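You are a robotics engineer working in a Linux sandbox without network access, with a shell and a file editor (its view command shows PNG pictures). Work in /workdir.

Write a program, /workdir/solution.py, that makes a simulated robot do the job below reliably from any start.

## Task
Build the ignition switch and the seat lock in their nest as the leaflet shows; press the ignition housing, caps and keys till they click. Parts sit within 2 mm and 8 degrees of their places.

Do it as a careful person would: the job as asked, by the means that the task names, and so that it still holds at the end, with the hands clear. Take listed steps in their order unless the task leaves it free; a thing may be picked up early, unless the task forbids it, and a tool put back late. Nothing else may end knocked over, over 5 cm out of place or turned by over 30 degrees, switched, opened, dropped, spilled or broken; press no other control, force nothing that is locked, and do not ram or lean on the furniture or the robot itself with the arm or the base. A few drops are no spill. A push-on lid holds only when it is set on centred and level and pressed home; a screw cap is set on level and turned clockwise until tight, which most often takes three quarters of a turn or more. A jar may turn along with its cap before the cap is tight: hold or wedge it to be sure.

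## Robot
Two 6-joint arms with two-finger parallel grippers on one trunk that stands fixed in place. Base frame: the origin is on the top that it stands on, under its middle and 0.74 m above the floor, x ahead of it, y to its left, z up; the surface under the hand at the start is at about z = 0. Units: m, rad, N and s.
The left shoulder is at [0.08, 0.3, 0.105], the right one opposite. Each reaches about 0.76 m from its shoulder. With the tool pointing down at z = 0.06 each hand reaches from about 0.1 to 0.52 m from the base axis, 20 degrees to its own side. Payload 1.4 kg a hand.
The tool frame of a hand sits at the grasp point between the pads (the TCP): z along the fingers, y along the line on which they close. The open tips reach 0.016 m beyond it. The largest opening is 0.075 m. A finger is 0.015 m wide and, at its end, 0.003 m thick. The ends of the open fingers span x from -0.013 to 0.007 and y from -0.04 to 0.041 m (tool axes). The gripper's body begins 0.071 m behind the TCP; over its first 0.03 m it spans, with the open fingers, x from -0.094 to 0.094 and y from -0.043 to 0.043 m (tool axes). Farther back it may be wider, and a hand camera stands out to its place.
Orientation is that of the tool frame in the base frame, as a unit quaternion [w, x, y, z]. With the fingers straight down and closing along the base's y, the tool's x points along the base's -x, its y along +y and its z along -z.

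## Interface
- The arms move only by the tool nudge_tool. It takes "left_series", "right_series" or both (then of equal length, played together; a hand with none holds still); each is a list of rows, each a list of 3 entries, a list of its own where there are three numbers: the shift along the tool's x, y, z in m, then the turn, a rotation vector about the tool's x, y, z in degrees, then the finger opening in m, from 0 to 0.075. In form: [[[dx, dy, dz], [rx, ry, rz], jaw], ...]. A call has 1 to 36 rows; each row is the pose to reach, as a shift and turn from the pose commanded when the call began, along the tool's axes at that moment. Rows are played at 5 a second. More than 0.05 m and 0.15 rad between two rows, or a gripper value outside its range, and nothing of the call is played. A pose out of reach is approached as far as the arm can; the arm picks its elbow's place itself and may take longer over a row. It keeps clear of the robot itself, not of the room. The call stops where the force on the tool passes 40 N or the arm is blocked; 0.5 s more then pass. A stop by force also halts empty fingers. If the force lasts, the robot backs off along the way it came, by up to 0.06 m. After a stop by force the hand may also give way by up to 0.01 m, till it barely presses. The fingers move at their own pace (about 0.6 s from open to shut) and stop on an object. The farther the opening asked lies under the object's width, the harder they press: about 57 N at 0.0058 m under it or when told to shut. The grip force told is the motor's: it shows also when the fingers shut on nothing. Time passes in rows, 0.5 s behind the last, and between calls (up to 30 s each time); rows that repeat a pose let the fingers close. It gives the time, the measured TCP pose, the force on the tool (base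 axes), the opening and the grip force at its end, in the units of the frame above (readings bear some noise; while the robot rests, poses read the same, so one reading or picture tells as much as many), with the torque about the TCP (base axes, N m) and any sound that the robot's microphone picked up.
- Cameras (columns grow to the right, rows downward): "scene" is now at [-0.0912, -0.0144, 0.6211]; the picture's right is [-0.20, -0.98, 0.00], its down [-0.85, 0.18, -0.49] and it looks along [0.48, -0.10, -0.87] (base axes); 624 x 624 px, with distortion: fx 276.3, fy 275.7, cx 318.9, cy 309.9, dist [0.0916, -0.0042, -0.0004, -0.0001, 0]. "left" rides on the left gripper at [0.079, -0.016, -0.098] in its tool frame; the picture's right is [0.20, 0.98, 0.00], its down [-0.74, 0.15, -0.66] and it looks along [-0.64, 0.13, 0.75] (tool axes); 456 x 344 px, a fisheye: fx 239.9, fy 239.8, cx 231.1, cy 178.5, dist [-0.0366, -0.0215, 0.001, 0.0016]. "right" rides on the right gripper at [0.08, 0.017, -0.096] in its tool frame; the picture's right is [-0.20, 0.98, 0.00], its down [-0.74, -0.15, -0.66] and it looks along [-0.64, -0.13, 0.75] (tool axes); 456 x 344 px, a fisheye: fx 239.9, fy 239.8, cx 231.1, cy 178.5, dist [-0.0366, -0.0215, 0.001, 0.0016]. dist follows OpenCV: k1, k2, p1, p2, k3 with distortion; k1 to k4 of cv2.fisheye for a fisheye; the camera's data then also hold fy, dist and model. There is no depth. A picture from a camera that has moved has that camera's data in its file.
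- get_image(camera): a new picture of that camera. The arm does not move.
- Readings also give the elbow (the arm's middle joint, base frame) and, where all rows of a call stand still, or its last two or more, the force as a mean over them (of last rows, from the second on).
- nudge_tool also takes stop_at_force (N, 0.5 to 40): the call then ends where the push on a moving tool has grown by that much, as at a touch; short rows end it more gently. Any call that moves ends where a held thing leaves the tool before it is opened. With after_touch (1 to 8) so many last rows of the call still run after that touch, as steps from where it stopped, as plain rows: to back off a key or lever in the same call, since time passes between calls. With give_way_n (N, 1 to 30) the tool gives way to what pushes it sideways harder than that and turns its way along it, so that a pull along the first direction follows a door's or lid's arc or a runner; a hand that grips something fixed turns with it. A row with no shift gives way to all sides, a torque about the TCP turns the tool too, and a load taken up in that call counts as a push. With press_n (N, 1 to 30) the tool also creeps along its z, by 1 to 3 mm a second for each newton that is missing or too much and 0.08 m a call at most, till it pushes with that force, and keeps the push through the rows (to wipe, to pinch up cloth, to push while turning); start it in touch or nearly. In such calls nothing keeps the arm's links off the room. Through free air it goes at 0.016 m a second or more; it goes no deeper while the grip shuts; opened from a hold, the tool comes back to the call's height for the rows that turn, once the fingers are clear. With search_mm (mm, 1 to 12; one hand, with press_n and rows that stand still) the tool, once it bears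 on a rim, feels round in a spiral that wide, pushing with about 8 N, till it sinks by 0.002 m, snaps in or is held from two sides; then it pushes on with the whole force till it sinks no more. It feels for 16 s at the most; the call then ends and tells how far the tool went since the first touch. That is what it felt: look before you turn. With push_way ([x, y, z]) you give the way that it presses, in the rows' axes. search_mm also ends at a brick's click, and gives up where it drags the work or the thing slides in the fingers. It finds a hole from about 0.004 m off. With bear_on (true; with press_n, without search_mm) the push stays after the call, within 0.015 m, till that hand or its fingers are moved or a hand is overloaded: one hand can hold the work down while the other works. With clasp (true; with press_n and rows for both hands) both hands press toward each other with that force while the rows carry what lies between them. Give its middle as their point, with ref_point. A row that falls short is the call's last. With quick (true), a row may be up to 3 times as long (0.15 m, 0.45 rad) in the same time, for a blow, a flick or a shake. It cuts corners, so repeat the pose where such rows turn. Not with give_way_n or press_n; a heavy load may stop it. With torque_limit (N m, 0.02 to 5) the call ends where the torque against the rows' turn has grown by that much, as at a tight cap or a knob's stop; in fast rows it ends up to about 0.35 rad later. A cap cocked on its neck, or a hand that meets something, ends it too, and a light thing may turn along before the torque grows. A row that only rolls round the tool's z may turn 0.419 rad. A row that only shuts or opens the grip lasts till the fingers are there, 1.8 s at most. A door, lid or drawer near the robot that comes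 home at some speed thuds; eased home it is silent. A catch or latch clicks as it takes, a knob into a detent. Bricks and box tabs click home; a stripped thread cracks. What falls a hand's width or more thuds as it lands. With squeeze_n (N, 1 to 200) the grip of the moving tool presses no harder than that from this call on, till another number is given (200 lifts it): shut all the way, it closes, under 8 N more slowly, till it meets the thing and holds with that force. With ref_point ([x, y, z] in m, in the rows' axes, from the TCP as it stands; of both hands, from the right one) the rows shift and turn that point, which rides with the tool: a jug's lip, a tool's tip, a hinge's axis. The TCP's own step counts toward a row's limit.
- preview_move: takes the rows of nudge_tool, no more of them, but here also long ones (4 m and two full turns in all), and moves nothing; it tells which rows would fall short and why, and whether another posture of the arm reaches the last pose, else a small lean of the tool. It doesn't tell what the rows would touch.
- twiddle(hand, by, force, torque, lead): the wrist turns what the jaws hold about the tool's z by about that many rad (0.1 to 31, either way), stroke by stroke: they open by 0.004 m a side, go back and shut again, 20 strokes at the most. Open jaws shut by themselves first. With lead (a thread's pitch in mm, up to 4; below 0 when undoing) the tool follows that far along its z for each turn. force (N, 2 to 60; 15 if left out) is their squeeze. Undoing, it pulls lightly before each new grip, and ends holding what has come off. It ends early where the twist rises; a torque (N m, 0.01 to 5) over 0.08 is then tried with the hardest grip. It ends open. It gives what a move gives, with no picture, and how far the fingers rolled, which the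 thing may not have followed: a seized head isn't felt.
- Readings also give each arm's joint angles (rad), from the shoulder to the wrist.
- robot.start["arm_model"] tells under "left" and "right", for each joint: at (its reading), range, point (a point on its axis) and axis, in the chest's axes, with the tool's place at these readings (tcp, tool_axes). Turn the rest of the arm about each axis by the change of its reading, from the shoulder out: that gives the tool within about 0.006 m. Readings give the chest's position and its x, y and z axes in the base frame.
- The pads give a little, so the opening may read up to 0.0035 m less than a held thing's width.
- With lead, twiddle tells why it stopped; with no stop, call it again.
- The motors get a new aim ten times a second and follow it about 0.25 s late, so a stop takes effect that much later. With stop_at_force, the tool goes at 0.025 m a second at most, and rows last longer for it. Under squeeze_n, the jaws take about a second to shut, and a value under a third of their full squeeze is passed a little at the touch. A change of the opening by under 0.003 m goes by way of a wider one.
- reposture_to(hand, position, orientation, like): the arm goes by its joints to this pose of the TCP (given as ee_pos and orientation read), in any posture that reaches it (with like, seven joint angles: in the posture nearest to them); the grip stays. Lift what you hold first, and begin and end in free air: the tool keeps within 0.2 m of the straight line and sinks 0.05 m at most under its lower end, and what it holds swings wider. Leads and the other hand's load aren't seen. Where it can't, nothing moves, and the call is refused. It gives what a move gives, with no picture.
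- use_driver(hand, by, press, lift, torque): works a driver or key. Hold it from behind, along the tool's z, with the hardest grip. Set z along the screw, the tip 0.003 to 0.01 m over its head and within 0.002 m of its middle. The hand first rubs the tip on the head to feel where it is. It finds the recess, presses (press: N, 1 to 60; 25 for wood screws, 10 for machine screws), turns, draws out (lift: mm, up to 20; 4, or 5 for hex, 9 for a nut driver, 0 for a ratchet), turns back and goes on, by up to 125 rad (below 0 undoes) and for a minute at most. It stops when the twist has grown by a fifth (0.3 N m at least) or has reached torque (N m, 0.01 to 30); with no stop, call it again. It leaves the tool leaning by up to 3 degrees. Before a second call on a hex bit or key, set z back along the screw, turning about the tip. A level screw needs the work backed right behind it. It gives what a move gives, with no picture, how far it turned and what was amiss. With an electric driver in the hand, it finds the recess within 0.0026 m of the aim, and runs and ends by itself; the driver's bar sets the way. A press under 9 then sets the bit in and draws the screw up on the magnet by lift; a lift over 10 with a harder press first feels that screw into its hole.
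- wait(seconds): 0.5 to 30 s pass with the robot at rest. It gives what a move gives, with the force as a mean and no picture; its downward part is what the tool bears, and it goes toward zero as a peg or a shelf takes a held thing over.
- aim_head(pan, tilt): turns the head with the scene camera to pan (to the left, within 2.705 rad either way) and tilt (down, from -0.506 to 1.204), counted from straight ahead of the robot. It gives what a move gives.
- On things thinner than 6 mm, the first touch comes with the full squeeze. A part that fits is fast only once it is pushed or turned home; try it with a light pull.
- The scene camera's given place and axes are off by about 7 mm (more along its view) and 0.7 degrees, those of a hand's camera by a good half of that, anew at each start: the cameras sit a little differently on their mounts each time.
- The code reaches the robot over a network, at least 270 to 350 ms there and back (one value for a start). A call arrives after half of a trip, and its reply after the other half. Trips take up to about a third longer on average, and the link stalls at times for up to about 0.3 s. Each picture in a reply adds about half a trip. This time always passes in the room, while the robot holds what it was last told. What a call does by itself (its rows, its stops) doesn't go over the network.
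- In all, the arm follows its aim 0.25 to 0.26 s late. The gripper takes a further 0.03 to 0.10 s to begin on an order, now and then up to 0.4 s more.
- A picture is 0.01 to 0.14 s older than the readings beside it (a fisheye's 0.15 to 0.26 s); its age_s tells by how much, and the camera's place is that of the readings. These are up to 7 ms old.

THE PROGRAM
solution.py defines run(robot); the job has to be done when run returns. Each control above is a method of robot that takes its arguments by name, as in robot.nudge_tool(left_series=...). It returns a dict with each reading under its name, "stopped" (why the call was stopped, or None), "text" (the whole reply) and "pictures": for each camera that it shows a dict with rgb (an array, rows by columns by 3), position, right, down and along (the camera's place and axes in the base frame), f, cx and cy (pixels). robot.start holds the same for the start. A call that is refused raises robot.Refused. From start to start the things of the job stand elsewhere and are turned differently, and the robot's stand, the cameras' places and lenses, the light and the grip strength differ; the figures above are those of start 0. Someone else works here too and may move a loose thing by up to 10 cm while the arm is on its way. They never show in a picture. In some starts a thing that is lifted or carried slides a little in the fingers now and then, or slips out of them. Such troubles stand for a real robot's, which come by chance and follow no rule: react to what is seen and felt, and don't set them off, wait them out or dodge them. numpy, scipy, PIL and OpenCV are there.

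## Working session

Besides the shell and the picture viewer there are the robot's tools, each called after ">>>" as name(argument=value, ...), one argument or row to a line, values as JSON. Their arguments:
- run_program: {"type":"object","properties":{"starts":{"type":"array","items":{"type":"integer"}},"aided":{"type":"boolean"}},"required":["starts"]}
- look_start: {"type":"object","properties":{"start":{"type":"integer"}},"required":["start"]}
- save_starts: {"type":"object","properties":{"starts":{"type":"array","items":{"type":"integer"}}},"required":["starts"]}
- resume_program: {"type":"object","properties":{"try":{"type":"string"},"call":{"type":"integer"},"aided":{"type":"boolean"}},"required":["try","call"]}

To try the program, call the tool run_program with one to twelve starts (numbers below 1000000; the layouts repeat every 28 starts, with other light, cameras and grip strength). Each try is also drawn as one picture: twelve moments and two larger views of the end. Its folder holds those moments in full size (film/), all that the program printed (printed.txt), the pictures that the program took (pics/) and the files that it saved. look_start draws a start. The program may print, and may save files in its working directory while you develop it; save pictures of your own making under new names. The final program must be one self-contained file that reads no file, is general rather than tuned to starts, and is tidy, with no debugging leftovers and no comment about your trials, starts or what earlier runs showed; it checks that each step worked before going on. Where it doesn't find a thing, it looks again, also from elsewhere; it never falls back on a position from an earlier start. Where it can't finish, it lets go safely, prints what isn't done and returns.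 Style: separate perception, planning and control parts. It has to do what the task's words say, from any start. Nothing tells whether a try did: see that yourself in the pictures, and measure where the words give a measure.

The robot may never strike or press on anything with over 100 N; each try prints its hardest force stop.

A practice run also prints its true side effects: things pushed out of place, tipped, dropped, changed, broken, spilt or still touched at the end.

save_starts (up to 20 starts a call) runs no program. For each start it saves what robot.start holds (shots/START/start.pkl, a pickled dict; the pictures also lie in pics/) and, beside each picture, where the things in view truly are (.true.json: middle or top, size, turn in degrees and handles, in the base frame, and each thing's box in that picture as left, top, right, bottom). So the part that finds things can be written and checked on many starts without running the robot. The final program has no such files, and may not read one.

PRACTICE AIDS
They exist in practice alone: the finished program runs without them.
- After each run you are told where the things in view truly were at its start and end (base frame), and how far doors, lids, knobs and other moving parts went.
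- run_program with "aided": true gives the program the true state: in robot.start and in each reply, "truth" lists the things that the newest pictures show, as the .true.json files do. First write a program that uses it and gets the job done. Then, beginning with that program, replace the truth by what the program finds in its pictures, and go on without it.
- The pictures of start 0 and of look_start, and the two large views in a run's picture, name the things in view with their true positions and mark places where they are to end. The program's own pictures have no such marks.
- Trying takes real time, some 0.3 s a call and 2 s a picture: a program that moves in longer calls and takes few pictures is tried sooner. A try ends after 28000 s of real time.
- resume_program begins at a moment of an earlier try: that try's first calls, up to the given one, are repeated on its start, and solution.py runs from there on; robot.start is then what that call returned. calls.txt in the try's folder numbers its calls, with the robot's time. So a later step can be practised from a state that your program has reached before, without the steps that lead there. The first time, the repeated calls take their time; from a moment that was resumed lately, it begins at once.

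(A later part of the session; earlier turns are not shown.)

```bash
cd /workdir; cat src/h_planning.py
```

```text
# ======================================================================== planning: the job

# A part is free of what it goes into when it is depth above its home.
Step = namedtuple("Step", "name kind home depth clicks")
IGNITION, SEAT = 32 * MM, -42 * MM
STEPS = [
    Step("contact block", "contact block", shift(0, IGNITION, 6 * MM), 6 * MM, False),
    Step("ignition housing", "ignition housing", shift(0, IGNITION, 20 * MM), 11 * MM, True),
    Step("seat lock housing", "seat housing", shift(0, SEAT, 6 * MM), 6 * MM, False),
    Step("ignition barrel", "barrel", shift(0, IGNITION, 23 * MM), 26 * MM, False),
    Step("seat lock barrel", "barrel", shift(0, SEAT, 9 * MM), 26 * MM, False),
    Step("black cap", "black cap", shift(0, IGNITION, 43 * MM), 12 * MM, True),
    Step("silver cap", "silver cap", shift(0, SEAT, 30 * MM), 11 * MM, True),
    Step("ignition key", "key", shift(0, IGNITION, 30 * MM), 28 * MM, True),
    Step("seat lock key", "key", shift(0, SEAT, 16 * MM), 28 * MM, True),
]


def ways_in(step):
    """Poses of a part on its way down into its home."""
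    return [shift(z=height) @ step.home @ roll for height in np.arange(0, step.depth, 4 * MM) for roll in rolls_of(step.kind)]


def is_home(step, pose):
    """Whether a part that does not click is home at this pose."""
    height = pose[2, 3] - step.home[2, 3]
    askew = abs(wrap(heading(pose[:, 0]), 2 * np.pi / SYMMETRY[step.kind]))
    centred = flat_distance(pose, step.home) < 3 * MM and tilt_of(pose) < 6 * DEG
    return centred and not step.clicks and height < (2.8 if askew < 6 * DEG else 1.2) * MM


HOVER = 45 * MM     # the hand comes down on a part, and leaves it, from this height
SLACK = 12 * MM     # the fingers then stand so much wider than the part


def downward(point, azimuth, lean):
    """A tool pose that points down at the point, leaning so that it looks along the azimuth."""
    return frame(origin=point) @ turn(Z, azimuth) @ turn(Y, np.pi - lean)


def lean_of(tools):
    return np.arctan2(-tools[..., 2, 0], -tools[..., 2, 2])


def low_camera(tools):
    """The cost of leaning so that the hand's camera looks flat along the table."""
    return 1.2 * np.maximum(-tools[:, 2, 0], 0)


# ======================================================================== planning: grips

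# The pads close on a part over this width, in these directions (degrees), round a point (x, 0, z) of it.
# Only the first z is for a part that stands.
Hold = namedtuple("Hold", "width azimuths x zs")
ALL_ROUND = range(0, 360, 15)
HOLDS = {
    "contact block": [Hold(39, (90, 270), -4.5, (11.5, 5)), Hold(30, ALL_ROUND, 0, (11.5, 5))],
    "ignition housing": [Hold(28, ALL_ROUND, 0, (13.5, 17, 7))],
    "seat housing": [Hold(22, ALL_ROUND, 0, (19, 22, 4))],
    "barrel": [Hold(15, ALL_ROUND, 0, (29,))],
    "black cap": [Hold(28, ALL_ROUND, 0, (9, 5))],
    "silver cap": [Hold(24, ALL_ROUND, 0, (9, 5))],
    "key": [Hold(6, (0, 180), 0, (40,)), Hold(22, (90, 270), 0, (41,))],
}

# Tool poses in the part's frame, each with a cost.
Grips = namedtuple("Grips", "width poses costs")


@cache
def finger_points(opening):
    """Points on the fingers' ends, and on their shanks."""
    solids = finger_shape(opening).solids
    return (np.vstack([solid.skin(4 * MM) for solid in solids[2::3]]),
            np.vstack([solid.skin(10 * MM) for solid in solids[0::3] + solids[1::3]]))


@cache
def grips_for(kind, upright):
    """All ways to hold a part; a fallen one is also taken from the side, and with the very tips."""
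    leans, overlaps = (range(-50, 51, 10), (4,)) if upright else (range(-180, 180, 10), (4, 2, 0, -2))
    found = []
    for hold in HOLDS[kind]:
        width, poses, costs = hold.width * MM, [], []
        tips = finger_points(width + 1.5 * MM)[0]
        for azimuth, lean, overlap, z in product(hold.azimuths, leans, overlaps, hold.zs[:1 if upright else None]):
            pose = downward(np.array([hold.x, 0, z]) * MM, azimuth * DEG, lean * DEG) @ shift(-MM, 0, (overlap - 16) * MM)
            if not SHAPES[kind].contains(apply(pose @ shift(z=1.5 * MM), tips)).any():
                poses.append(pose)
                costs.append(0.2 * (4 - overlap) + 0.5 * (hold is not HOLDS[kind][0]) + 0.5 * (z != hold.zs[0]))
        found.append(Grips(width, np.array(poses), np.array(costs)))
    return found


# A part in a hand: its width, the fingers' opening on it, and its pose in the tool's frame, as taken and as last seen.
Load = namedtuple("Load", "arm kind width opening taken held")


# ======================================================================== planning: room to move

class Terrain(Grid):
    """The height of whatever stands at a place or near it."""

    MARGINS = (2, 6, 12, 24)    # in cells

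    def __init__(self, hulls, edges):
        super().__init__(MM)
        height = np.ones(self.size, np.float32)
        self.fill(height, np.array(list(product((-1, edges[1, 0]), edges[:, 1]))), 0)
        for hull in sorted(hulls, key=lambda hull: hull[:, 2].max()):
            self.fill(height, hull, hull[:, 2].max())
        self.heights = {}
        for before, margin in zip((0, *self.MARGINS), self.MARGINS):
            self.heights[margin] = height = cv2.dilate(height, self.disc(2 * MM), iterations=(margin - before) // 2)

    def room(self, poses, points, margin, floor=0.0):
        """For each pose, by how much the points clear all that lies within the margin below them."""
        rooms = [np.zeros(0)]
        for first in range(0, len(poses), 200):
            some = poses[first:first + 200].astype(np.float32)
            world = some[:, :3, :3] @ points.T.astype(np.float32) + some[:, :3, 3:]
            rows, columns = (np.clip((world[:, k] - self.low[k]) / self.cell + 0.5, 0, self.size[k] - 1).astype(int)
                             for k in range(2))
            rooms.append((world[:, 2] - np.maximum(self.heights[margin][rows, columns], floor)).min(1))
        return np.concatenate(rooms)


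def cheapest_way(nodes, entries, exits, hazard):
    """The way from the first node to the second, each joined only to its own few; and its worst hazard."""
    lengths = np.linalg.norm(nodes[:, None] - nodes, axis=2) + 1e-6
    joined = np.argsort(np.argsort(lengths, axis=1), axis=1) < (8 if len(nodes) > 25 else 25)
    joined[np.ix_(entries, exits)] = True
    first, second = np.nonzero(np.triu(joined | joined.T, 1)[2:]) + np.array([[2], [0]])
    counts = (lengths[first, second] / 0.04).astype(int) + 2
    hazards = hazard(np.vstack([np.linspace(*edge) for edge in zip(nodes[first], nodes[second], counts)]))
    costs, worst = np.zeros((2, *lengths.shape))
    for a, b, along in zip(first, second, np.split(hazards, np.cumsum(counts))):
        costs[a, b], worst[a, b] = lengths[a, b] * (1 + along.mean()), along.max()
    costs[0, entries], costs[1, exits] = lengths[0, entries], lengths[1, exits]
    before, way = dijkstra(costs, directed=False, indices=1, return_predecessors=True)[1], [0]
    while way[-1] != 1:
        way.append(before[way[-1]])
    return list(nodes[way]), (worst + worst.T)[way[:-1], way[1:]].max()


class Planner:
    """Weighs poses and ways for the tools among the things on the bench."""

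    BODY = np.vstack([solid.skin(18 * MM) for solid in SHAPES["gripper"].solids])
    CRAMPED = 2.5   # the cost of a posture so tight that the arm may refuse it
    BARRED = 1000   # the hazard of a collision

    def __init__(self, bench, arms, shunned=(), but=None, caution=1.0):
        self.bench, self.arms, self.shunned, self.caution = bench, arms, shunned, caution
        plates = [hull for hull in mounting(bench.calibration) if hull[:, 2].max() < 0.12]
        self.terrain = Terrain(bench.hulls(but) + plates, bench.edges)

    def free_spots(self):
        """Spots on the mat with room all round."""
        spots = np.array(list(product(np.arange(-0.2, 0.16, 0.05), np.arange(-0.35, 0.36, 0.05))))
        poses, ring = np.array([shift(*spot) for spot in spots]), Cone(None, 0, 1, 35).corners
        return spots[self.terrain.room(poses, ring, 24) >= 0]

    def crowding(self, arm, joints, opening):
        """The cost of postures that bring an arm close to the robot, whose other arm rests."""
        rods = [rod for other in self.arms if other is not arm for rod in other.chain.rods(other.rest)]
        return (np.maximum(35 * MM - arm.chain.clearance(joints, opening, rods), 0) / (12 * MM)) ** 2

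    def strain(self, arm, poses, opening, margin):
        """The joint angles for tool poses, and how awkward they are; endlessly so out of reach."""
        joints = arm.calibration.joints_for(poses, arm.stance)
        leeway = np.minimum(joints - arm.chain.low, arm.chain.high - joints).min(-1)
        elbow, roll = joints[..., 2], joints[..., 5]
        strain = 0.15 * roll ** 2 + np.maximum(0.9 - elbow, 0) + 3 * np.maximum(0.2 - leeway, 0)
        able = (leeway > margin) & (elbow > 0.42)
        strain[able] += self.crowding(arm, joints[able], opening)
        return joints, np.where(able & (strain < 6 * self.CRAMPED), strain, np.inf)

    def effort(self, arm, poses, width, lift=HOVER, travel=0.0):
        """The cost of coming down to each tool pose with the fingers round a width; endless where that cannot be."""
        joints, cost = self.strain(arm, poses, width + SLACK, 0.05 * self.caution)
        if lift:
            lifted = self.strain(arm, shift(z=lift) @ poses, width + SLACK, 0.025 * self.caution)[1]
            cost = np.maximum(cost, lifted - 1)
        cost += 3 * np.abs(1 + poses[:, 2, 2]) ** 0.75 + 20 * poses[:, 2, 1] ** 2 + low_camera(poses)
        able = np.flatnonzero(np.isfinite(cost))
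        cost[able] += travel * np.minimum(np.linalg.norm(joints[able] - arm.stance.joints, axis=1), 0.5)
        for pose in self.shunned:
            unlike = ((poses[able] - pose)[:, :3] / (0.5, 0.5, 0.5, 0.03)) ** 2
            cost[able] += 2 * np.exp(-unlike.sum((1, 2)))
        tips, shanks = finger_points(width + SLACK)
        tips = np.vstack([tips, finger_points(width)[0]])
        for points, margin, least, price in ((tips, 2, 0.5 * MM, np.inf), (shanks, 6, 3 * MM, np.inf),
                                             (self.BODY, 12, 4 * MM, np.inf), (tips, 6, 0.5 * MM, 0.5),
                                             (self.BODY, 24, 10 * MM, 1)):
            able = np.flatnonzero(np.isfinite(cost))
            cost[able[self.terrain.room(poses[able], points, margin) < least - 2 * MM * (1 - self.caution)]] += price
        return cost

    def first_possible(self, arm, poses):
        """The first of the poses that the open hand can take, or None."""
        cost = self.effort(arm, np.array(poses), WIDE_OPEN - SLACK, lift=0)
        return next((pose for pose, price in zip(poses, cost) if price < 2 * self.CRAMPED), None)

    def rest_pose(self, arm):
        """Drawn in, and turned as far outward as there is room."""
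        side = 1 if arm.hand == "left" else -1
        poses = [shift(*arm.foot[:2]) @ turn(Z, side * angle * DEG) @ downward((radius, 0, 0.12), 0, 0)
                 for angle in range(50, -31, -10) for radius in (0.2, 0.22)]
        roomy = self.terrain.room(np.array(poses), self.BODY, 24) > 0
        return self.first_possible(arm, [pose for pose, fine in zip(poses, roomy) if fine] + poses)

    def calibration_poses(self, arm):
        """Poses that show the nest with all of the arm's joints at various angles."""
        outward = turn(Z, heading(-arm.foot))
        for azimuth, height, lean, tip in ((0, 110, 8, 0), (40, 85, 0, 5), (-40, 85, 0, -5), (0, 70, -5, 0), (0, 90, 20, 0)):
            pose = self.first_possible(arm, [
                outward @ downward(np.array([ahead, 0, height]) * MM, azimuth * DEG, lean * DEG) @ turn(X, tip * DEG)
                for ahead in range(20, -130, -10)])
            if pose is not None:
                yield pose

    def poses_round(self, spot):
        """An arm, and poses high over a spot from which its camera sees it from several sides."""
        options = []
        for arm in self.arms:
            outward = shift(*spot) @ turn(Z, heading(spot - arm.foot[:2]))
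            poses = [self.first_possible(arm, [outward @ turn(Y, -lean * DEG) @ downward(Z * 0.11, side * angle * DEG, 0)
                                               for angle in (100, 80, 60) for lean in (-8, 0, 10, 20, 30, 40)])
                     for side in (-1, 0, 1)]
            options.append((arm, [pose for pose in poses if pose is not None]))
        return max(options, key=lambda option: len(option[1]) - 0.5 * option[0].resting)

    def viewpoint(self, spot):
        """The arm, if there is one, and the pose from which a hand camera best shows a spot."""
        poses = np.array([downward((*spot, 0), azimuth * DEG, lean * DEG) @ shift(x=aside, z=-back)
                          for azimuth in ALL_ROUND for lean in range(-10, 41, 10)
                          for aside, back in ((0.03, 0.075), (0.04, 0.1), (0.09, 0.11))])
        best = np.inf, None, None
        for arm in self.arms:
            eyes = (poses @ arm.calibration.mount(arm.hand))[:, :3, 3]
            cost = self.effort(arm, poses, WIDE_OPEN - SLACK, lift=0, travel=0.5)
            cost[self.terrain.room(poses, finger_points(WIDE_OPEN)[0], 24, 35 * MM) < 10 * MM] = np.inf
            sights = np.tile(np.eye(4), (len(poses), 1, 1))
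            sights[:, :3, 2], sights[:, :2, 3] = eyes - (*spot, 0), spot
            cost += 2 * (self.terrain.room(sights, np.outer(np.linspace(0.1, 0.7, 20), Z), 12) < 0)
            cost += 15 * np.linalg.norm(sights[:, :3, 2], axis=1)
            if cost.min() < best[0]:
                best = cost.min(), arm, poses[cost.argmin()]
        return best[1:]

    def raised(self, arm, pose, opening):
        """Joint angles for the pose raised to several heights, leaning outward where it has to."""
        axis, found = unit(np.cross(pose[:3, 3] - arm.foot, Z)), []
        for height in np.unique(np.maximum((0.07, 0.09, 0.11, 0.13, 0.16), pose[2, 3])):
            point = np.append(pose[:2, 3], height)
            poses = np.array([frame(rotation(axis * lean * DEG) @ pose[:3, :3], point) for lean in range(0, 40, 4)])
            joints, strain = self.strain(arm, poses, opening, 0.02)
            best = np.argmin(np.maximum(strain, self.CRAMPED))
            found += [joints[best]] * bool(np.isfinite(strain[best]))
        return found

    def hazard(self, arm, opening, load, joints):
        """For many sets of joint angles, how close the arm comes to things and to the robot."""
        low = [*finger_points(round(opening, 3)), *([apply(load.held, SHAPES[load.kind].corners)] if load else [])]
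        room = partial(self.terrain.room, arm.poses_at(joints))
        near = sum(price * ((room(np.vstack(low), margin, 35 * MM) < over) | (room(self.BODY, margin) < over))
                   for margin, over, price in ((2, 3 * MM, self.BARRED), (12, 8 * MM, 30), (24, 15 * MM, 3)))
        return near + self.crowding(arm, joints, opening) ** 2

    def strewn(self, arm, start, end, count):
        """Postures round the way between two sets of joint angles, with the hand pointing down."""
        random = np.random.default_rng(len(self.shunned))
        shares = random.uniform(size=(count, 3)).repeat([1, 3, 2], axis=1)
        joints = start + shares * (end - start) + random.normal(0, 0.25, shares.shape)
        joints = np.clip(joints, arm.chain.low + 0.05, arm.chain.high - 0.05)
        return joints[(arm.chain.pose(joints)[:, 2, 2] < -0.7) & (joints[:, 2] > 0.42)]

    def path(self, arm, goal, opening, load=None):
        """Rows of joint angles to a tool pose: up, across with room to spare, and down.  None if all ways are barred."""
        here, end = arm.stance.joints, arm.joints_for(goal)
        if flat_distance(arm.pose, goal) < 15 * MM and np.linalg.norm(end - here) < 0.3:
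            return arm.rows([here, end])
        hazard = partial(self.hazard, arm, opening, load)
        ups, downs = self.raised(arm, arm.pose, opening) or [here], self.raised(arm, goal, opening) or [end]
        entries, exits = np.split(2 + np.arange(len(ups) + len(downs)), [len(ups)])
        unavoidable = max(hazard(np.array(ups)).min(), hazard(np.array(downs)).min())
        for count in (0, 150, 500):
            extra = self.strewn(arm, ups[0], downs[0], count)
            extra = extra[hazard(extra) < 3]
            for _ in range(2 if count else 1):      # the second round cuts corners
                way, worst = cheapest_way(np.vstack([here, end, ups, downs, extra]), entries, exits, hazard)
                extra = np.linspace(way[1:-2], way[2:-1], 3, endpoint=False).reshape(-1, 6)[1:]
            if worst < unavoidable + 6:
                break
        return arm.rows(way) if worst < self.BARRED or hazard(np.array(ups)).min() >= self.BARRED else None


# ======================================================================== planning: a part's way home

# Where a part may be let go: in the nest, or on the mat for a new grip.
Place = namedtuple("Place", "pose depth in_nest cost")
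Move = namedtuple("Move", "cost arm grips index place")


class Route:
    """Chooses the arm, the grip and the place for a part; by way of the mat if no grip does for both ends."""

    REGRIP = 4              # the cost of letting a part go and taking it anew
    LEANS = (42, 48)        # how far the hand may lean, in degrees, as it sets a part down on the mat
    NONE = Move(np.inf, None, None, None, None)

    def __init__(self, planner, step):
        self.planner, self.step, self.shape = planner, step, SHAPES[step.kind]

    def takes(self, pose, travel=0.0):
        """For each arm, the grips on a part at this pose with their costs."""
        takes = []
        for arm, grips in product(self.planner.arms, grips_for(self.step.kind, tilt_of(pose) < 8 * DEG)):
            tools, costs = pose @ grips.poses, np.full(len(grips.poses), np.inf)
            fair = (tools[:, 2, 2] < -0.6) & (np.abs(tools[:, 2, 1]) < 0.2)
            costs[fair] = grips.costs[fair] + self.planner.effort(arm, tools[fair], grips.width, travel=travel)
            takes.append((arm, grips._replace(costs=costs)))
        return takes

    # ---- straight home

    def homes(self):
        """A barrel drops the last bit by itself, and can be turned in its bore with a second grip."""
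        _, kind, home, depth, _ = self.step
        if kind != "barrel":
            return [Place(home @ turn(Z, angle * DEG), depth, True, 0) for angle in range(0, 360, 360 // SYMMETRY[kind])]
        return [Place(shift(z=short * MM) @ home @ turn(Z, angle * DEG), depth - short * MM, True,
                      0.1 * short + self.REGRIP * (angle % 180 > 0)) for short in (3, 7, 11, 15) for angle in ALL_ROUND]

    def direct(self, takes, best=NONE):
        """The cheapest move home, unless there is a better move already."""
        for place, (arm, grips) in product(sorted(self.homes(), key=lambda place: place.cost), takes):
            hopeful = np.flatnonzero(grips.costs + place.cost < best.cost)
            if len(hopeful):
                tools = place.pose @ grips.poses[hopeful]
                costs = grips.costs[hopeful] + place.cost + low_camera(tools)
                costs += self.planner.effort(arm, tools, grips.width, place.depth + 14 * MM)
                if costs.min() < best.cost:
                    best = Move(costs.min(), arm, grips, hopeful[costs.argmin()], place)
        return best

    # ---- by way of the mat

    def setting(self, grips):
        """For grips: the fewest quarter turns from upright at which each sets the part down, and the lean for that."""
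        sides = lean_of(grips)
        quarters = np.digitize(np.abs(sides), (75 * DEG, 145 * DEG) if self.step.kind != "key" else (0,))
        return quarters, sides - np.copysign(quarters * np.pi / 2, sides)

    def toppling(self, quarters, shortfall):
        """The cost of letting a part go while it is short of its attitude by an angle."""
        slender = self.step.kind == "barrel"
        return (shortfall / np.where((quarters == 1) | slender, 8 * DEG, 20 * DEG)) ** 2 + 6 * slender * (quarters != 1)

    def detours(self, grips):
        """For each grip, a cautious guess at the cost of the whole way home by way of the mat."""
        quarters, leans = self.setting(grips.poses)
        shortfall = np.maximum(np.abs(leans) - self.LEANS[0] * DEG, 0)
        return grips.costs + self.toppling(quarters, shortfall) + 3 * self.REGRIP * (1 + quarters)

    def onward(self, pose):
        """What it costs to bring a part home from this pose."""
        takes = self.takes(pose)
        return self.direct(takes, self.NONE._replace(cost=min(self.detours(grips).min() for _, grips in takes))).cost

    def promising(self, takes):
        """A few grips, unlike each other, for a detour."""
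        ranked = sorted(((cost, arm, grips, index) for arm, grips in takes
                         for index, cost in enumerate(self.detours(grips)) if np.isfinite(cost)), key=lambda each: each[0])
        chosen = []
        for _, arm, grips, index in ranked:
            if len(chosen) < 6 and all(np.abs(grips.poses[index] - other.poses[k]).max() > 0.5 for _, other, k in chosen):
                chosen.append((arm, grips, index))
        return chosen

    def stopovers(self, arm, grips, index, spots):
        """A few good places for a grip on the mat, each with the pose in which the part will settle there."""
        grip, ways = grips.poses[index], []
        quarters, wanted = self.setting(grip)
        for lean, azimuth in product({np.clip(wanted, -most * DEG, most * DEG) for most in self.LEANS}, range(0, 360, 30)):
            let_go, settled = (resting(self.shape, frame((downward(X, azimuth * DEG, angle) @ inverse(grip))[:3, :3]), (0, 0))
                               for angle in (lean, wanted))
            cost = self.REGRIP + self.toppling(quarters, wanted - lean)
            ways += [(Place(shift(*spot) @ let_go, 0, False, cost), shift(*spot) @ settled) for spot in spots]
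        costs = self.planner.effort(arm, np.array([place.pose for place, _ in ways]) @ grip, grips.width, 14 * MM)
        costs += [place.cost for place, _ in ways]
        ranked = np.argsort(costs + np.random.default_rng(0).uniform(0, 1.5, len(costs)))
        return [(ways[k][0]._replace(cost=costs[k]), ways[k][1]) for k in ranked[:6] if np.isfinite(costs[k])]

    def detour(self, takes, best=NONE):
        """The cheapest move to the mat, unless there is a better move already."""
        spots = self.planner.free_spots()
        for arm, grips, index in self.promising(takes):
            least = 2 + self.REGRIP * self.setting(grips.poses[index])[0]
            for place, settled in self.stopovers(arm, grips, index, spots):
                cost = grips.costs[index] + place.cost
                if cost + least < best.cost and (cost := cost + self.onward(settled)) < best.cost:
                    best = Move(cost, arm, grips, index, place)
        return best

    # ---- the choice

    def best(self, takes):
        move = self.direct(takes)
        return move if move.cost < 2 * self.REGRIP else self.detour(takes, move)

    def pick(self, part):
        return self.best(self.takes(part.pose, travel=1.0))

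    def put(self, load, homeward):
        takes = [(load.arm, Grips(load.width, inverse(load.held)[None], np.zeros(1)))]
        return (self.best(takes) if homeward else self.detour(takes)).place
```

```bash
cd /workdir; for r in 021_start1010 021_start19; do echo == $r; grep -n '!!\|DROP\|Traceback\|HOOK\|candidate\|^==\|grip' runs/$r/dbg.txt | cut -c1-170; done
```

```text
== 021_start1010
13:== contact block call 24 77s
34: grip right cost 4.8 lean 0 > 0 STOPOVER 171s
44: grip left cost 0.8 lean -0 > 0  226s
55: grip left cost 0.4 lean 0 > 0  278s
71:== ignition housing call 111 329s
74: grip left cost 0.2 lean 0 > 0  334s
84:== seat lock housing call 131 371s
86: grip right cost 0.4 lean -0 > 0  383s
100:== ignition barrel call 156 424s
102: grip left cost 0.8 lean 0 > 0  437s
114:== seat lock barrel call 178 472s
146:!! the left arm fell short; trying again [241 712s]
148:!! the left arm fell short; trying again [242 713s]
150:!! the right arm fell short; trying again [245 726s]
153:!! stopped in row 9 (left hand): the arm was blocked; the commanded pose is now the measured one; trying again [247 733s]
155:!! the left arm fell short; trying again [248 736s]
157:!! the left arm fell short; trying again [249 738s]
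160:!! the left arm fell short; trying again [250 741s]
162:!! the left arm fell short; trying again [251 742s]
164:!! the left arm fell short; trying again [252 744s]
165:== abort call 252 744s
== 021_start19
13:== contact block call 24 72s
25: grip left cost 0.8 lean -0 > 0  126s
38:== ignition housing call 55 161s
40: grip left cost 0.5 lean -0 > 0  170s
50:== seat lock housing call 74 203s
52: grip left cost 0.3 lean 0 > 0  206s
64:== ignition barrel call 94 236s
66: grip left cost 0.5 lean 0 > 0  243s
78:== seat lock barrel call 115 277s
86: grip left cost 11.4 lean -10 > -10  302s
88:!! seat lock barrel: the left arm fell short; trying again [129 307s]
90:!! the left arm fell short; trying again [130 308s]
92:!! the left arm fell short; trying again [131 309s]
94:!! the left arm fell short; trying again [132 310s]
96:!! seat lock barrel: the left arm fell short; trying again [133 311s]
98:!! the left arm fell short; trying again [134 312s]
100:!! the left arm fell short; trying again [135 313s]
102:!! the left arm fell short; trying again [136 314s]
104:!! seat lock barrel: the left arm fell short; trying again [137 316s]
105:== abort call 137 316s
```

```bash
cd /workdir; cat src/i_control.py; sed -n 76,105p runs/021_start19/dbg.txt | cut -c1-200; sed -n 114,165p runs/021_start1010/dbg.txt | cut -c1-200
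```

```text
# ======================================================================== control: the robot

class Trouble(Exception):
    """A step did not go as it should."""


class Arm:
    """Moves one tool to poses in the world, making up for the friction in its joints."""

    BAND = np.array([4.5, 11, 11, 8, 7, 7.5]) * 1e-3    # how far a joint trails its aim
    PLAY = 0.003                                        # the turn that takes up a joint's play
    ROW = np.array([35 * MM, 0.12])                     # the longest step between two rows

    def __init__(self, rig, chain):
        self.rig, self.calibration, self.chain, self.hand = rig, rig.calibration, chain, chain.hand
        self.stance = Stance(self.hand, chain.read(rig.reply), np.zeros(6))
        self.rest = self.stance.joints
        self.commanded = read_pose(rig.reply, self.hand)
        self.trim = np.zeros(6)
        self.jaw = min(self.opening, WIDE_OPEN)

    @property
    def pose(self):
        return self.calibration.tool(self.stance)

    @property
    def foot(self):
        return apply(self.calibration.footing(self.hand), self.chain.points[0]) * (1, 1, 0)

    @property
    def opening(self):
        return max(0.0, self.rig.reply[f"{self.hand}_opening"])

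    @property
    def resting(self):
        return np.abs(self.stance.joints - self.rest).max() < 0.05

    def poses_at(self, rows):
        return self.calibration.footing(self.hand) @ self.chain.pose(rows + self.calibration.joint_errors(self.stance))

    def hulls(self, joints, margin=0):
        return [apply(self.calibration.stand, hull) for hull in self.chain.hulls(joints, margin)]

    def joints_for(self, pose):
        joints = self.calibration.joints_for(pose, self.stance)
        if not np.isfinite(joints).all():
            raise Trouble(f"the {self.hand} arm cannot reach its aim")
        return joints

    def rows(self, waypoints, pace=1.0):
        """Joint angles that lead straight from each waypoint to the next, and linger there."""
        rows = []
        for start, goal in zip(waypoints, waypoints[1:]):
            poses = self.chain.pose(np.linspace(start, goal, 7))
            steps = np.array([untwist(inverse(a) @ b) for a, b in zip(poses, poses[1:])])
            length = (6 * np.linalg.norm(steps.reshape(-1, 2, 3), axis=2) / self.ROW).max() / pace
            if length > 0.01:
                rows += list(np.linspace(start, goal, int(length) + 2)[1:]) + [goal]
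        return rows or waypoints[-1:]

    def note(self, reply):
        joints = self.chain.read(reply)
        sides = np.clip(self.stance.sides + (joints - self.stance.joints) / self.PLAY, -1, 1)
        self.stance = Stance(self.hand, joints, sides)

    def play(self, aims, jaw=None, **options):
        """Sends the tool through poses of the base frame.  Only a call that presses may be stopped."""
        self.jaw = self.jaw if jaw is None else min(jaw, WIDE_OPEN)
        aims = [pose for a, b in zip([self.commanded] + aims, aims) for pose in between(a, b, 45 * MM, 0.14)]
        for first in range(0, len(aims), 36):
            batch = aims[first:first + 36]
            steps = [untwist(inverse(self.commanded) @ aim) for aim in batch]
            rows = [[list(step[:3]), list(step[3:] / DEG), self.jaw] for step in steps]
            reply = self.rig.call("nudge_tool", **{f"{self.hand}_series": rows}, **options)
            self.commanded = batch[-1]
            short = any("out of reach" in name for name in reply)
            if reply["stopped"] or short:
                self.commanded, self.trim = read_pose(reply, self.hand), np.zeros(6)
                if "press_n" not in options:
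                    raise Trouble(reply["stopped"] or f"the {self.hand} arm fell short")
        return reply

    def follow(self, path, jaw=None):
        """Goes through rows of joint angles, each joint's aim running ahead by its friction."""
        aim = self.chain.solve(self.commanded)
        aim = np.where(np.isfinite(aim), aim, self.stance.joints) - self.trim
        last, sides, aims = self.stance.joints.copy(), self.stance.sides.copy(), []
        for joints in path:
            moving = np.abs(joints - last) > 0.0015
            aim = np.where(moving, joints + np.sign(joints - last) * self.BAND, aim)
            sides = np.where(moving, np.clip(sides + (joints - last) / self.PLAY, -1, 1), sides)
            last = np.where(moving, joints, last)
            aims.append(self.chain.pose(np.clip(aim + self.trim, self.chain.low, self.chain.high)))
        self.play(aims, jaw)
        self.stance = self.stance._replace(sides=sides)

    def line(self, pose, step):
        """Goes straight to a pose, by this much a row."""
        path = [self.joints_for(stop) for stop in between(self.pose, pose, step, self.ROW[1])]
        self.follow(path + path[-1:])

    def rise(self, height):
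        """Goes straight up by the height, or as far as the arm reaches."""
        for share in (1, 0.8, 0.6, 0.4, 0.2):
            goal = shift(z=height * share) @ self.pose
            joints = self.calibration.joints_for(goal, self.stance)
            if ((joints > self.chain.low) & (joints < self.chain.high)).all() and joints[2] > 0.3:
                return self.line(goal, 12 * MM)

    def miss(self, pose, point):
        """How far the tool is from a pose, judged at one of its points; height and turn count less."""
        offset = apply(self.pose, point) - apply(pose, point)
        askew = np.linalg.norm(rotvec(self.pose[:3, :3].T @ pose[:3, :3]))
        return max(np.linalg.norm(offset * (1, 1, 0.5)), askew / 25)

    def settle(self, pose, point, tolerance, tries):
        """Comes down to a pose from just above it, until it misses by less than the tolerance."""
        for _ in range(tries):
            goal = self.joints_for(pose)
            back = self.joints_for(shift(z=8 * MM) @ pose) - goal
            back[[0, 4, 5]] = 0
            back = np.where(back < 0, -1, 1) * np.maximum(np.abs(back), 0.008)
            self.follow(self.rows([self.stance.joints, goal + back]) + [goal + back / 2, goal, goal])
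            self.trim += 0.5 * np.clip(goal - self.stance.joints, -0.02, 0.02)
            if self.miss(pose, point) < tolerance:
                break

    def press(self, force, rows, **options):
        """Presses straight down."""
        down = self.commanded[:3, :3].T @ self.calibration.footing(self.hand)[:3, :3].T @ -Z
        self.play([self.commanded] * rows, press_n=force, push_way=list(down), **options)

    def relax(self):
        """Takes the aim back to where the tool is, so that it no longer presses."""
        reply = self.rig.reply
        self.rig.call("reposture_to", hand=self.hand, position=list(reply[f"{self.hand}_ee_pos"]),
                      orientation=list(reply[f"{self.hand}_orientation"]), like=list(reply[f"{self.hand}_joint angles"]))
        self.commanded, self.trim = read_pose(reply, self.hand), np.zeros(6)

    def set_jaw(self, opening):
        self.play([self.commanded] * 2, opening)


class Rig:
    """The robot: its latest readings, its arms and its cameras."""

    def __init__(self, robot):
        self.robot, self.reply = robot, robot.start
        chains = {hand: Chain(robot.start, hand) for hand in HANDS}
        mounts = {hand: inverse(read_pose(robot.start, hand)) @ View(robot.start["pictures"][hand]).pose for hand in HANDS}
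        self.calibration = Calibration(chains, mounts, np.eye(4))
        self.arms = [Arm(self, chains[hand]) for hand in HANDS]
        self.clicks = 0

    def call(self, name, **arguments):
        try:
            self.reply = getattr(self.robot, name)(**arguments)
        except self.robot.Refused as refusal:
            raise Trouble(f"{name} was refused: {refusal}") from refusal
        self.clicks += "snap" in (self.reply.get("heard") or "")
        for arm in self.arms:
            arm.note(self.reply)
        return self.reply

    def picture(self, camera):
        return self.robot.get_image(camera=camera)["pictures"][camera]

    def hulls(self, but=None):
        """What of the robot may show in a picture."""
        arms = [hull for arm in self.arms if arm is not but for hull in arm.hulls(arm.stance.joints, 15)]
        return mounting(self.calibration, 12) + arms

    def scene_view(self, picture):
        view = View(picture)
        view.pose, view.robot = self.calibration.stand @ view.pose, self.hulls()
        return view

    def hand_view(self, arm):
        view = View(self.picture(arm.hand))
        view.stance, view.opening = arm.stance, arm.opening
        self.calibration.place(view)
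        view.robot = self.hulls(but=arm) + hulls_of(view.fingers)
        return view
  sight nest True 0.79 [ 0.4  0.   0.1 -0.1  0.3 -0. ]
  in nest #115 0.97 vis 1.00 [-0.1  0.  -0.4 -0.1  0.2 -1.5] {err [-0.   0.  -0.4] yaw -1 tilt 0/0}
== seat lock barrel call 115 277s
 look at [ 21. 330.] 277s
survey ['nest', 'leaflet', 'barrel stand', 'key holder'] 2 []
 look at [ -8. 380.] 285s
 look at [ 42. 370.] 290s
 look at [-152.  232.] 292s
  examine #125 [-175.  205.] d 51 barrel 0.83 silver 0.21 black  0.07 {err [-1.9  0.6  0.1] yaw 0 tilt 0/0}
  examine #127 [-176.  199.] d 58 barrel 0.43 silver 0.22 black  0.06 {err [-2.   1.5 -0.3] yaw 9 tilt 0/0}
 grip left cost 11.4 lean -10 > -10  302s
  [129 307s]  {'left hand out of reach, approached as far as the arm can': "row 2 (row 2: the arm would meet the robot's body; short by 0.008 m and 0.07 rad)"}
!! seat lock barrel: the left arm fell short; trying again [129 307s]
  [130 308s]  {'left hand out of reach, approached as far as the arm can': "row 1 (row 1: the arm would meet the robot's body; short by 0.014 m and 0.017 rad)"}
!! the left arm fell short; trying again [130 308s]
  [131 309s]  {'left hand out of reach, approached as far as the arm can': "row 1 (row 1: the arm would meet the robot's body; short by 0.014 m and 0.017 rad)"}
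!! the left arm fell short; trying again [131 309s]
  [132 310s]  {'left hand out of reach, approached as far as the arm can': "row 1 (row 1: the arm would meet the robot's body; short by 0.015 m and 0.017 rad)"}
!! the left arm fell short; trying again [132 310s]
  [133 311s]  {'left hand out of reach, approached as far as the arm can': "row 1 (row 1: the arm would meet the robot's body; short by 0.016 m and 0.087 rad)"}
!! seat lock barrel: the left arm fell short; trying again [133 311s]
  [134 312s]  {'left hand out of reach, approached as far as the arm can': "row 1 (row 1: the arm would meet the robot's body; short by 0.011 m and 0.017 rad)"}
!! the left arm fell short; trying again [134 312s]
  [135 313s]  {'left hand out of reach, approached as far as the arm can': "row 1 (row 1: the arm would meet the robot's body; short by 0.014 m and 0.017 rad)"}
!! the left arm fell short; trying again [135 313s]
  [136 314s]  {'left hand out of reach, approached as far as the arm can': "row 1 (row 1: the arm would meet the robot's body; short by 0.014 m and 0.017 rad)"}
!! the left arm fell short; trying again [136 314s]
  [137 316s]  {'left hand out of reach, approached as far as the arm can': "row 1 (row 1: the arm would meet the robot's body; short by 0.015 m and 0.07 rad)"}
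!! seat lock barrel: the left arm fell short; trying again [137 316s]
== abort call 137 316s
== seat lock barrel call 178 472s
 look at [144.  52.] 472s
survey ['nest', 'leaflet', 'barrel stand', 'key holder'] 2 [[332, -370], [-192, 60]]
 look at [-192.   60.] 484s
  examine #184 [-192.   60.] d 145 black  0.21 barrel 0.16 silver -0.02 BLANK
  examine #184 [-248.  178.] d 143 barrel 0.35 silver 0.18 black  0.04 BLANK
 look at [ 332. -370.] 493s
  examine #187 [ 332. -370.] d 180 barrel 0.34 black  0.25 silver 0.13 BLANK
 look at [272. 282.] 508s
 look at [ 312. -190.] 519s
 look at [  78. -238.] 529s
 look at [-92. 425.] 533s
 look at [407. 215.] 542s
 look at [-140.  190.] 542s
 look at [-182.   12.] 552s
 look at [405. 262.] 557s
 look at [-190.  -35.] 557s
 look at [-138.  258.] 562s
 look at [-210.   52.] 567s
 look at [-145. -188.] 583s
 look at [ -97. -425.] 588s
 look at [ 15. 498.] 599s
 look at [-255.   65.] 605s
 look at [-232.  188.] 613s
 look at [-192. -185.] 628s
 look at [-267.  -62.] 645s
 look at [-298.   47.] 659s
 look at [-240. -190.] 672s
 look at [-138.  407.] 683s
 look at [ 93. 535.] 695s
 look at [-142. -335.] 700s
  [241 712s]  {'left hand out of reach, approached as far as the arm can': 'row 1 (row 1: the arm would meet the other arm; short by 0.005 m and 0.017 rad)'}
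!! the left arm fell short; trying again [241 712s]
  [242 713s]  {'left hand out of reach, approached as far as the arm can': 'row 1 (row 1: the arm would meet the other arm; short by 0.016 m and 0.035 rad)'}
!! the left arm fell short; trying again [242 713s]
  [245 726s]  {'right hand out of reach, approached as far as the arm can': "row 8 (row 8: the arm would meet the robot's body; short by 0.025 m and 0.017 rad)"}
!! the right arm fell short; trying again [245 726s]
 look at [-235.  375.] 726s
  [247 733s] stopped in row 9 (left hand): the arm was blocked; the commanded pose is now the measured one {'the left forearm leant on something, up to 22 N': ''}
!! stopped in row 9 (left hand): the arm was blocked; the commanded pose is now the measured one; trying again [247 733s]
  [248 736s]  {'left hand out of reach, approached as far as the arm can': "row 11 (row 11: the arm would meet the robot's body; short by 0.004 m and 0.035 rad)"}
!! the left arm fell short; trying again [248 736s]
  [249 738s]  {'left hand out of reach, approached as far as the arm can': "row 1 (row 1: the arm would meet the robot's body; short by 0.004 m and 0.087 rad)"}
!! the left arm fell short; trying again [249 738s]
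 look at [  40. -525.] 738s
  [250 741s]  {'left hand out of reach, approached as far as the arm can': "row 1 (row 1: the arm would meet the robot's body; short by 0.009 m and 0.087 rad)"}
!! the left arm fell short; trying again [250 741s]
  [251 742s]  {'left hand out of reach, approached as far as the arm can': "row 1 (row 1: the arm would meet the robot's body; short by 0.017 m and 0.122 rad)"}
!! the left arm fell short; trying again [251 742s]
  [252 744s]  {'left hand out of reach, approached as far as the arm can': "row 1 (row 1: the arm would meet the robot's body; short by 0.017 m and 0.122 rad)"}
!! the left arm fell short; trying again [252 744s]
== abort call 252 744s
```

```bash
cd /workdir; cat src/e_kinematics.py; cat dev/q6.py
```

```text
# ======================================================================== perception: the arms' true poses

def read_pose(reply, hand):
    w, x, y, z = reply[f"{hand}_orientation"]
    return frame(Rotation.from_quat([x, y, z, w]).as_matrix(), reply[f"{hand}_ee_pos"])


class Chain:
    """An arm's kinematics as the robot reckons them, in the base frame."""

    # Rough masses of the links (kg), each taken to lie midway to the next joint.
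    MASSES = np.array([0.1, 1.4, 1.0, 0.45, 0.4, 0.8])

    # What the robot keeps apart, in millimetres.  Balls on the left hand: middle, radius, and share in the opening.
    BALLS = np.array([(5, 24, 12, 12, 0.5), (5, -24, 12, 12, -0.5), (-8, 29, -56, 28, 0.5), (-8, -29, -56, 28, -0.5),
                      (-77, 45, -64, 29, 0), (-77, -45, -64, 29, 0), (-46, 0, -110, 43, 0), (-41, -24, -207, 34, 0),
                      (87, -19, -108, 22, 0), (62, -6, -125, 24, 0)])
    POLE = [(np.array([29, 0, 0]) * MM, np.array([0, 0, 81]) * MM, 26),
            (np.array([0, 0, 81]) * MM, np.array([-182, 0, 624]) * MM, 14)]

    def __init__(self, start, hand):
        model = start["arm_model"][hand]
        chest = frame(np.array(start["chest axes"]).T, start["chest position"])
        self.hand = hand
        self.real = [i for i, axis in enumerate(model["axis"]) if any(axis)]
        self.rest = np.array(model["at"])[self.real]
        self.low, self.high = np.array(model["range"])[self.real].T
        self.axes = unit(np.array(model["axis"])[self.real]) @ chest[:3, :3].T
        self.points = apply(chest, np.array(model["point"])[self.real])
        self.screws = [np.pad(skew(axis) @ shift(*-point)[:3], ((0, 1), (0, 0))) for axis, point in zip(self.axes, self.points)]
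        self.tool = chest @ frame(rotation(rotvec(np.array(model["tool_axes"]).T)), model["tcp"])

    def forward(self, joints):
        """The tool's pose, and the joints' places and axes."""
        axes, origin = np.eye(3), np.zeros(3)
        places, directions = np.empty((6, 3)), np.empty((6, 3))
        for i, (axis, point, angle) in enumerate(zip(self.axes, self.points, joints - self.rest)):
            places[i], directions[i] = axes @ point + origin, axes @ axis
            axes = axes @ rotation(axis * angle)
            origin = places[i] - axes @ point
        return frame(axes, origin) @ self.tool, places, directions

    def motions(self, joints):
        """How each link has moved from rest, for one set of joint angles or many."""
        motion = np.eye(4)
        for screw, angle in zip(self.screws, (joints - self.rest).T[..., None, None]):
            motion = motion @ (np.eye(4) + np.sin(angle) * screw + (1 - np.cos(angle)) * screw @ screw)
            yield motion

    def pose(self, joints):
        return list(self.motions(joints))[-1] @ self.tool

    def places(self, joints):
        return [motion[..., :3, :] @ np.append(point, 1) for motion, point in zip(self.motions(joints), self.points)]

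    def jacobian(self, joints):
        """The tool's pose, and its speed and spin for each joint."""
        pose, places, directions = self.forward(joints)
        return pose, np.vstack([np.cross(directions, pose[:3, 3] - places).T, directions.T])

    def solve(self, poses):
        """The joint angles, elbow up, for one pose or many; NaN out of reach.  Limits are not looked at."""
        swivel, pitch, _, _, sideways, roll = self.axes
        foot, shoulder, elbow, wrist, pivot, hand = self.points
        centre = hand + roll * (roll @ (pivot - hand))
        motion = poses @ inverse(self.tool)
        goal, goal_roll, goal_side = (motion[..., :3, :3] @ v for v in (centre, roll, sideways))
        goal = goal + motion[..., :3, 3] - foot
        first = angle_about(swivel, centre - foot, goal)
        goal, goal_roll, goal_side = (rotated(v, swivel, -first) for v in (goal, goal_roll, goal_side))
        total = angle_about(pitch, np.cross(pitch, roll), np.cross(pitch, goal_roll))
        span = goal + foot - shoulder - rotated(centre - wrist, pitch, total)
        upper, lower = elbow - shoulder, wrist - elbow
        a, b = np.linalg.norm(upper), np.linalg.norm(lower)
        cosine = ((span ** 2).sum(-1) - a * a - b * b) / (2 * a * b)
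        third = np.arccos(np.where(np.abs(cosine) <= 1, cosine, np.nan)) - angle_about(pitch, upper, lower)
        second = angle_about(pitch, upper + rotated(lower, pitch, third), span)
        fifth = angle_about(sideways, roll, rotated(goal_roll, pitch, -total))
        sixth = angle_about(roll, sideways, rotated(rotated(goal_side, pitch, -total), sideways, -fifth))
        middle = (self.low + self.high) / 2
        return middle + wrap(self.rest + np.stack([first, second, third, total - second - third, fifth, sixth], -1) - middle)

    def read(self, reply):
        """The joint angles, sharpened by the finer reading of the tool's place."""
        joints = np.array(reply[f"{self.hand}_joint angles"])[self.real]
        pose, jacobian = self.jacobian(joints)
        lever = jacobian[:3]
        miss = np.array(reply[f"{self.hand}_ee_pos"]) - pose[:3, 3]
        return joints + lever.T @ np.linalg.solve(lever @ lever.T + 0.06 * np.eye(3), miss)

    def rods(self, joints):
        """The foot, the upper arm and the forearm: both ends, and the radius in millimetres."""
        foot, shoulder, elbow, wrist, _, _ = self.places(joints)
        return [(foot * (1, 1, 0), shoulder, 41), (shoulder, elbow, 29), (elbow, wrist, 59)]

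    def clearance(self, joints, opening, rods):
        """How far the arm stays from itself, the head's pole and other rods, for many sets of joint angles."""
        _, _, elbow, wrist, pivot, hand = self.places(joints)
        middles = (self.BALLS[:, :3] * MM + np.outer(self.BALLS[:, 4], Y) * opening) * (1, np.sign(self.points[0, 1]), 1)
        middles = np.insert(middles, 3, 1, axis=1) @ np.swapaxes(self.pose(joints)[:, :3], 1, 2)
        forearm = np.linspace(wrist, elbow, 6)[1:4]
        middles = np.concatenate([np.swapaxes(middles, 0, 1), [hand, pivot, wrist], forearm])
        radii = np.append(self.BALLS[:, 3], (30, 60, 30, 34, 34, 34))[:, None] * MM
        gaps = [segment_gap(middles[:count], a, b) - radii[:count] - radius * MM
                for group, count in ((self.rods(joints)[:2], -len(forearm)), (self.POLE + rods, None))
                for a, b, radius in group]
        return np.concatenate(gaps).min(0)

    def hulls(self, joints, margin):
        """Convex pieces that enclose the arm and its open hand, with a margin in millimetres."""
        pose, (foot, shoulder, elbow, wrist, _, hand), _ = self.forward(joints)
        links = ((foot, shoulder, 45), (shoulder, elbow, 40), (elbow, wrist, 70), (wrist, hand, 45))
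        parts = hulls_of([Body(SHAPES["gripper"], pose), Body(finger_shape(WIDE_OPEN), pose)])
        return [grown([a, b], (radius + margin) * MM) for a, b, radius in links] + [grown(hull, margin * MM) for hull in parts]

    def load(self, joints):
        """The torque of the arm's own weight on each joint."""
        pose, places, directions = self.forward(joints)
        middles = (places + np.vstack([places[1:], pose[:3, 3]])) / 2
        borne = np.triu(np.ones((6, 6))) * self.MASSES
        levers = borne @ middles - borne.sum(1)[:, None] * places
        return -9.81 * (directions[:, 0] * levers[:, 1] - directions[:, 1] * levers[:, 0])


# Joint readings, and the side (-1 to 1) on which each joint's play was last taken up.
Stance = namedtuple("Stance", "hand joints sides")
Sighting = namedtuple("Sighting", "stance load landmark seen weight")


class Calibration:
    """Learns from the hand cameras where the tools truly are in the world.

    The unknowns are the robot's pose in the world, each arm's errors, and the poses of
    the things sighted on the table.  All sightings are adjusted together.
    """

    # name: (expected values, their spreads)
    ARM_ERRORS = {
        "foot": (np.zeros(6), np.repeat([3 * MM, 0.009], 3)),
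        "offset": (np.zeros(6), np.array([0.012, 0.012, 0.012, 0.04, 0.04, 0.04])),
        "sag": (np.array([0, 0, 0, 7, 7, 0]) * 1e-3, np.array([1, 1, 1, 4, 4, 1]) * 1e-3),
        "play": (np.array([-2.3, -0.2, 0, -0.35, -1, -0.7]) * 1e-3, np.array([1, 0.3, 0.3, 1, 1, 1]) * 1e-3),
        "gain": (np.zeros(6), np.full(6, 0.006)),
        "mount": (np.zeros(6), np.repeat([4 * MM, 0.004], 3)),
    }
    STAND_SPREAD = np.array([20 * MM, 20 * MM, 6 * MM, 0.006, 0.006, 0.02])
    JITTER = np.repeat([0.2 * MM, 0.001], 3)     # what the model leaves unexplained in a tool's pose
    MID_JOINTS = np.array([0.8, 0.5, 1.3, 1.2, 1.57, 0])

    def __init__(self, chains, mounts, stand):
        self.chains, self.mounts, self.stand = chains, mounts, stand
        blocks = [(np.zeros(6), self.STAND_SPREAD)] + list(self.ARM_ERRORS.values()) * 2
        self.expected, self.spread = (np.concatenate(column) for column in zip(*blocks))
        self.values = self.expected.copy()
        self.covariance = np.diag(self.spread ** 2)
        size = 6 * len(self.ARM_ERRORS)
        self.slots = {hand: slice(6 + i * size, 6 + (i + 1) * size) for i, hand in enumerate(HANDS)}
        self.landmarks = []
        self.sightings = []

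    def errors(self, hand):
        return dict(zip(self.ARM_ERRORS, self.values[self.slots[hand]].reshape(-1, 6)))

    def footing(self, hand):
        """The pose of the base frame in the world, as it holds for this arm."""
        foot = frame(origin=self.chains[hand].points[0])
        return twist(self.values[:6]) @ self.stand @ foot @ twist(self.errors(hand)["foot"]) @ inverse(foot)

    def joint_errors(self, stance, load=None):
        errors = self.errors(stance.hand)
        load = self.chains[stance.hand].load(stance.joints) if load is None else load
        return (errors["offset"] + errors["sag"] * load + errors["play"] * stance.sides
                + errors["gain"] * (stance.joints - self.MID_JOINTS))

    def tool(self, stance):
        return self.footing(stance.hand) @ self.chains[stance.hand].pose(stance.joints + self.joint_errors(stance))

    def mount(self, hand):
        return twist(self.errors(hand)["mount"]) @ self.mounts[hand]

    def place(self, view):
        """Gives a hand camera's view the pose that now holds for it."""
        view.tool = self.tool(view.stance)
        view.pose = view.tool @ self.mount(view.stance.hand)
        view.fingers = [Body(finger_shape(view.opening), view.tool)]
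        return view

    def joints_for(self, poses, stance):
        """The readings at which the tool truly has these poses, its joints' play lying as in the stance."""
        true = self.chains[stance.hand].solve(inverse(self.footing(stance.hand)) @ poses)
        if true.ndim == 1 and np.isfinite(true).all():
            stance = stance._replace(joints=true - self.joint_errors(stance))
        return true - self.joint_errors(stance)

    def add_landmark(self, pose, spread):
        """A thing that stands still on the table; its number."""
        self.landmarks.append((pose, slice(len(self.values), len(self.values) + 6)))
        self.values, self.expected = np.append(self.values, np.zeros(6)), np.append(self.expected, np.zeros(6))
        self.spread = np.append(self.spread, spread)
        self.covariance = np.pad(self.covariance, (0, 6))
        self.covariance[-6:, -6:] = np.diag(np.square(spread))
        return len(self.landmarks) - 1

    def landmark(self, number):
        pose, slot = self.landmarks[number]
        return twist_about(pose, self.values[slot])

    def _predict(self, stance, load, landmark):
        """A thing's pose as the camera should see it (the fingers' for no landmark), with its slopes."""
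        hand, slopes = stance.hand, np.zeros((6, len(self.values)))
        if landmark is None:
            slopes[:, self.slots[hand]][:, -6:] = -np.eye(6)
            return inverse(self.mount(hand)), slopes, np.zeros((6, 6))
        chain, footing, thing = self.chains[hand], self.footing(hand), self.landmark(landmark)
        tool, places, directions = chain.forward(stance.joints + self.joint_errors(stance, load))
        back = inverse(thing) @ footing
        screws = adjoint(back) @ np.vstack([np.cross(places, directions).T, directions.T])
        by_tool = adjoint(back @ tool)
        slopes[:, :6] = -adjoint(inverse(thing))
        slopes[:, self.slots[hand]] = -np.hstack([
            adjoint(back @ frame(origin=chain.points[0])), screws, screws * load, screws * stance.sides,
            screws * (stance.joints - self.MID_JOINTS), by_tool])
        slopes[:, self.landmarks[landmark][1]] = adjoint(frame(thing[:3, :3].T))
        return inverse(back @ tool @ self.mount(hand)), slopes, by_tool * self.JITTER ** 2 @ by_tool.T

    def doubt(self, stance, landmark):
        """The covariance of a thing's pose, in its own axes, as seen from this stance."""
        _, slopes, jitter = self._predict(stance, self.chains[stance.hand].load(stance.joints), landmark)
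        return slopes @ self.covariance @ slopes.T + jitter

    def add_sighting(self, stance, landmark, seen, covariance):
        """Takes in a thing's pose in the camera's frame, with the covariance in the thing's own axes."""
        load = self.chains[stance.hand].load(stance.joints)
        weight = np.linalg.inv(covariance + self._predict(stance, load, landmark)[2])
        self.sightings.append(Sighting(stance, load, landmark, seen, weight))
        for _ in range(6):
            if self._adjust() < 1:
                break

    def _adjust(self):
        matrix = np.diag(self.spread ** -2)
        vector = (self.expected - self.values) / self.spread ** 2
        for sighting in self.sightings:
            predicted, slopes, _ = self._predict(sighting.stance, sighting.load, sighting.landmark)
            miss = untwist(inverse(predicted) @ sighting.seen)
            pull = slopes.T @ sighting.weight
            if sighting is not self.sightings[-1]:
                pull /= 1 + max(0, miss @ sighting.weight @ miss - 12) / 12
            matrix += pull @ slopes
            vector += pull @ miss
        self.covariance = np.linalg.inv(matrix)
        step = self.covariance @ vector
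        self.values += step
        return step @ vector


def mounting(calibration, margin=0):
    """Convex pieces that enclose the head's pole and the arms' feet, with a margin in millimetres."""
    solids = [Cone(None, 0, 35, 54 + margin), block(None, 0, 95, 38, 38)]
    for chain in calibration.chains.values():
        x, y, _ = chain.points[0] / MM
        solids += [block(None, 0, 12, 38 + margin, 102 + margin, x, y), Cone(None, 0, 150, 48 + margin, x=x, y=y)]
    pole = grown([(0, 0, 0.08), (-0.15, 0, 0.55)], (22 + 2 * margin) * MM)
    return [apply(calibration.stand, hull) for hull in [pole] + [solid.corners for solid in solids]]
from snaps import *
def calls(run,a,b):
    L=rec.read(run); print(run)
    for n in range(a,min(b+1,len(L))):
        nm,kw,r=L[n]
        if nm=='get_image': continue
        h=kw.get('hand') or ('left' if 'left_series' in kw else 'right')
        print(' ',n,'%.0fs'%r['clock'],nm[:5],len(kw.get(h+'_series',[])),'jaw %.1f'%(kw[h+'_series'][-1][2]*1e3) if h+'_series' in kw else '',(np.array(r[h+'_ee_pos'])*1e3).round(),'open %.1f'%(r[h+'_opening']*1e3),r[h+'_grasp_force'],r[h+'_force'],(r['stopped'] or '')[:50],r.get('heard',''))
if __name__=='__main__': calls(sys.argv[1],int(sys.argv[2]),int(sys.argv[3]))
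```

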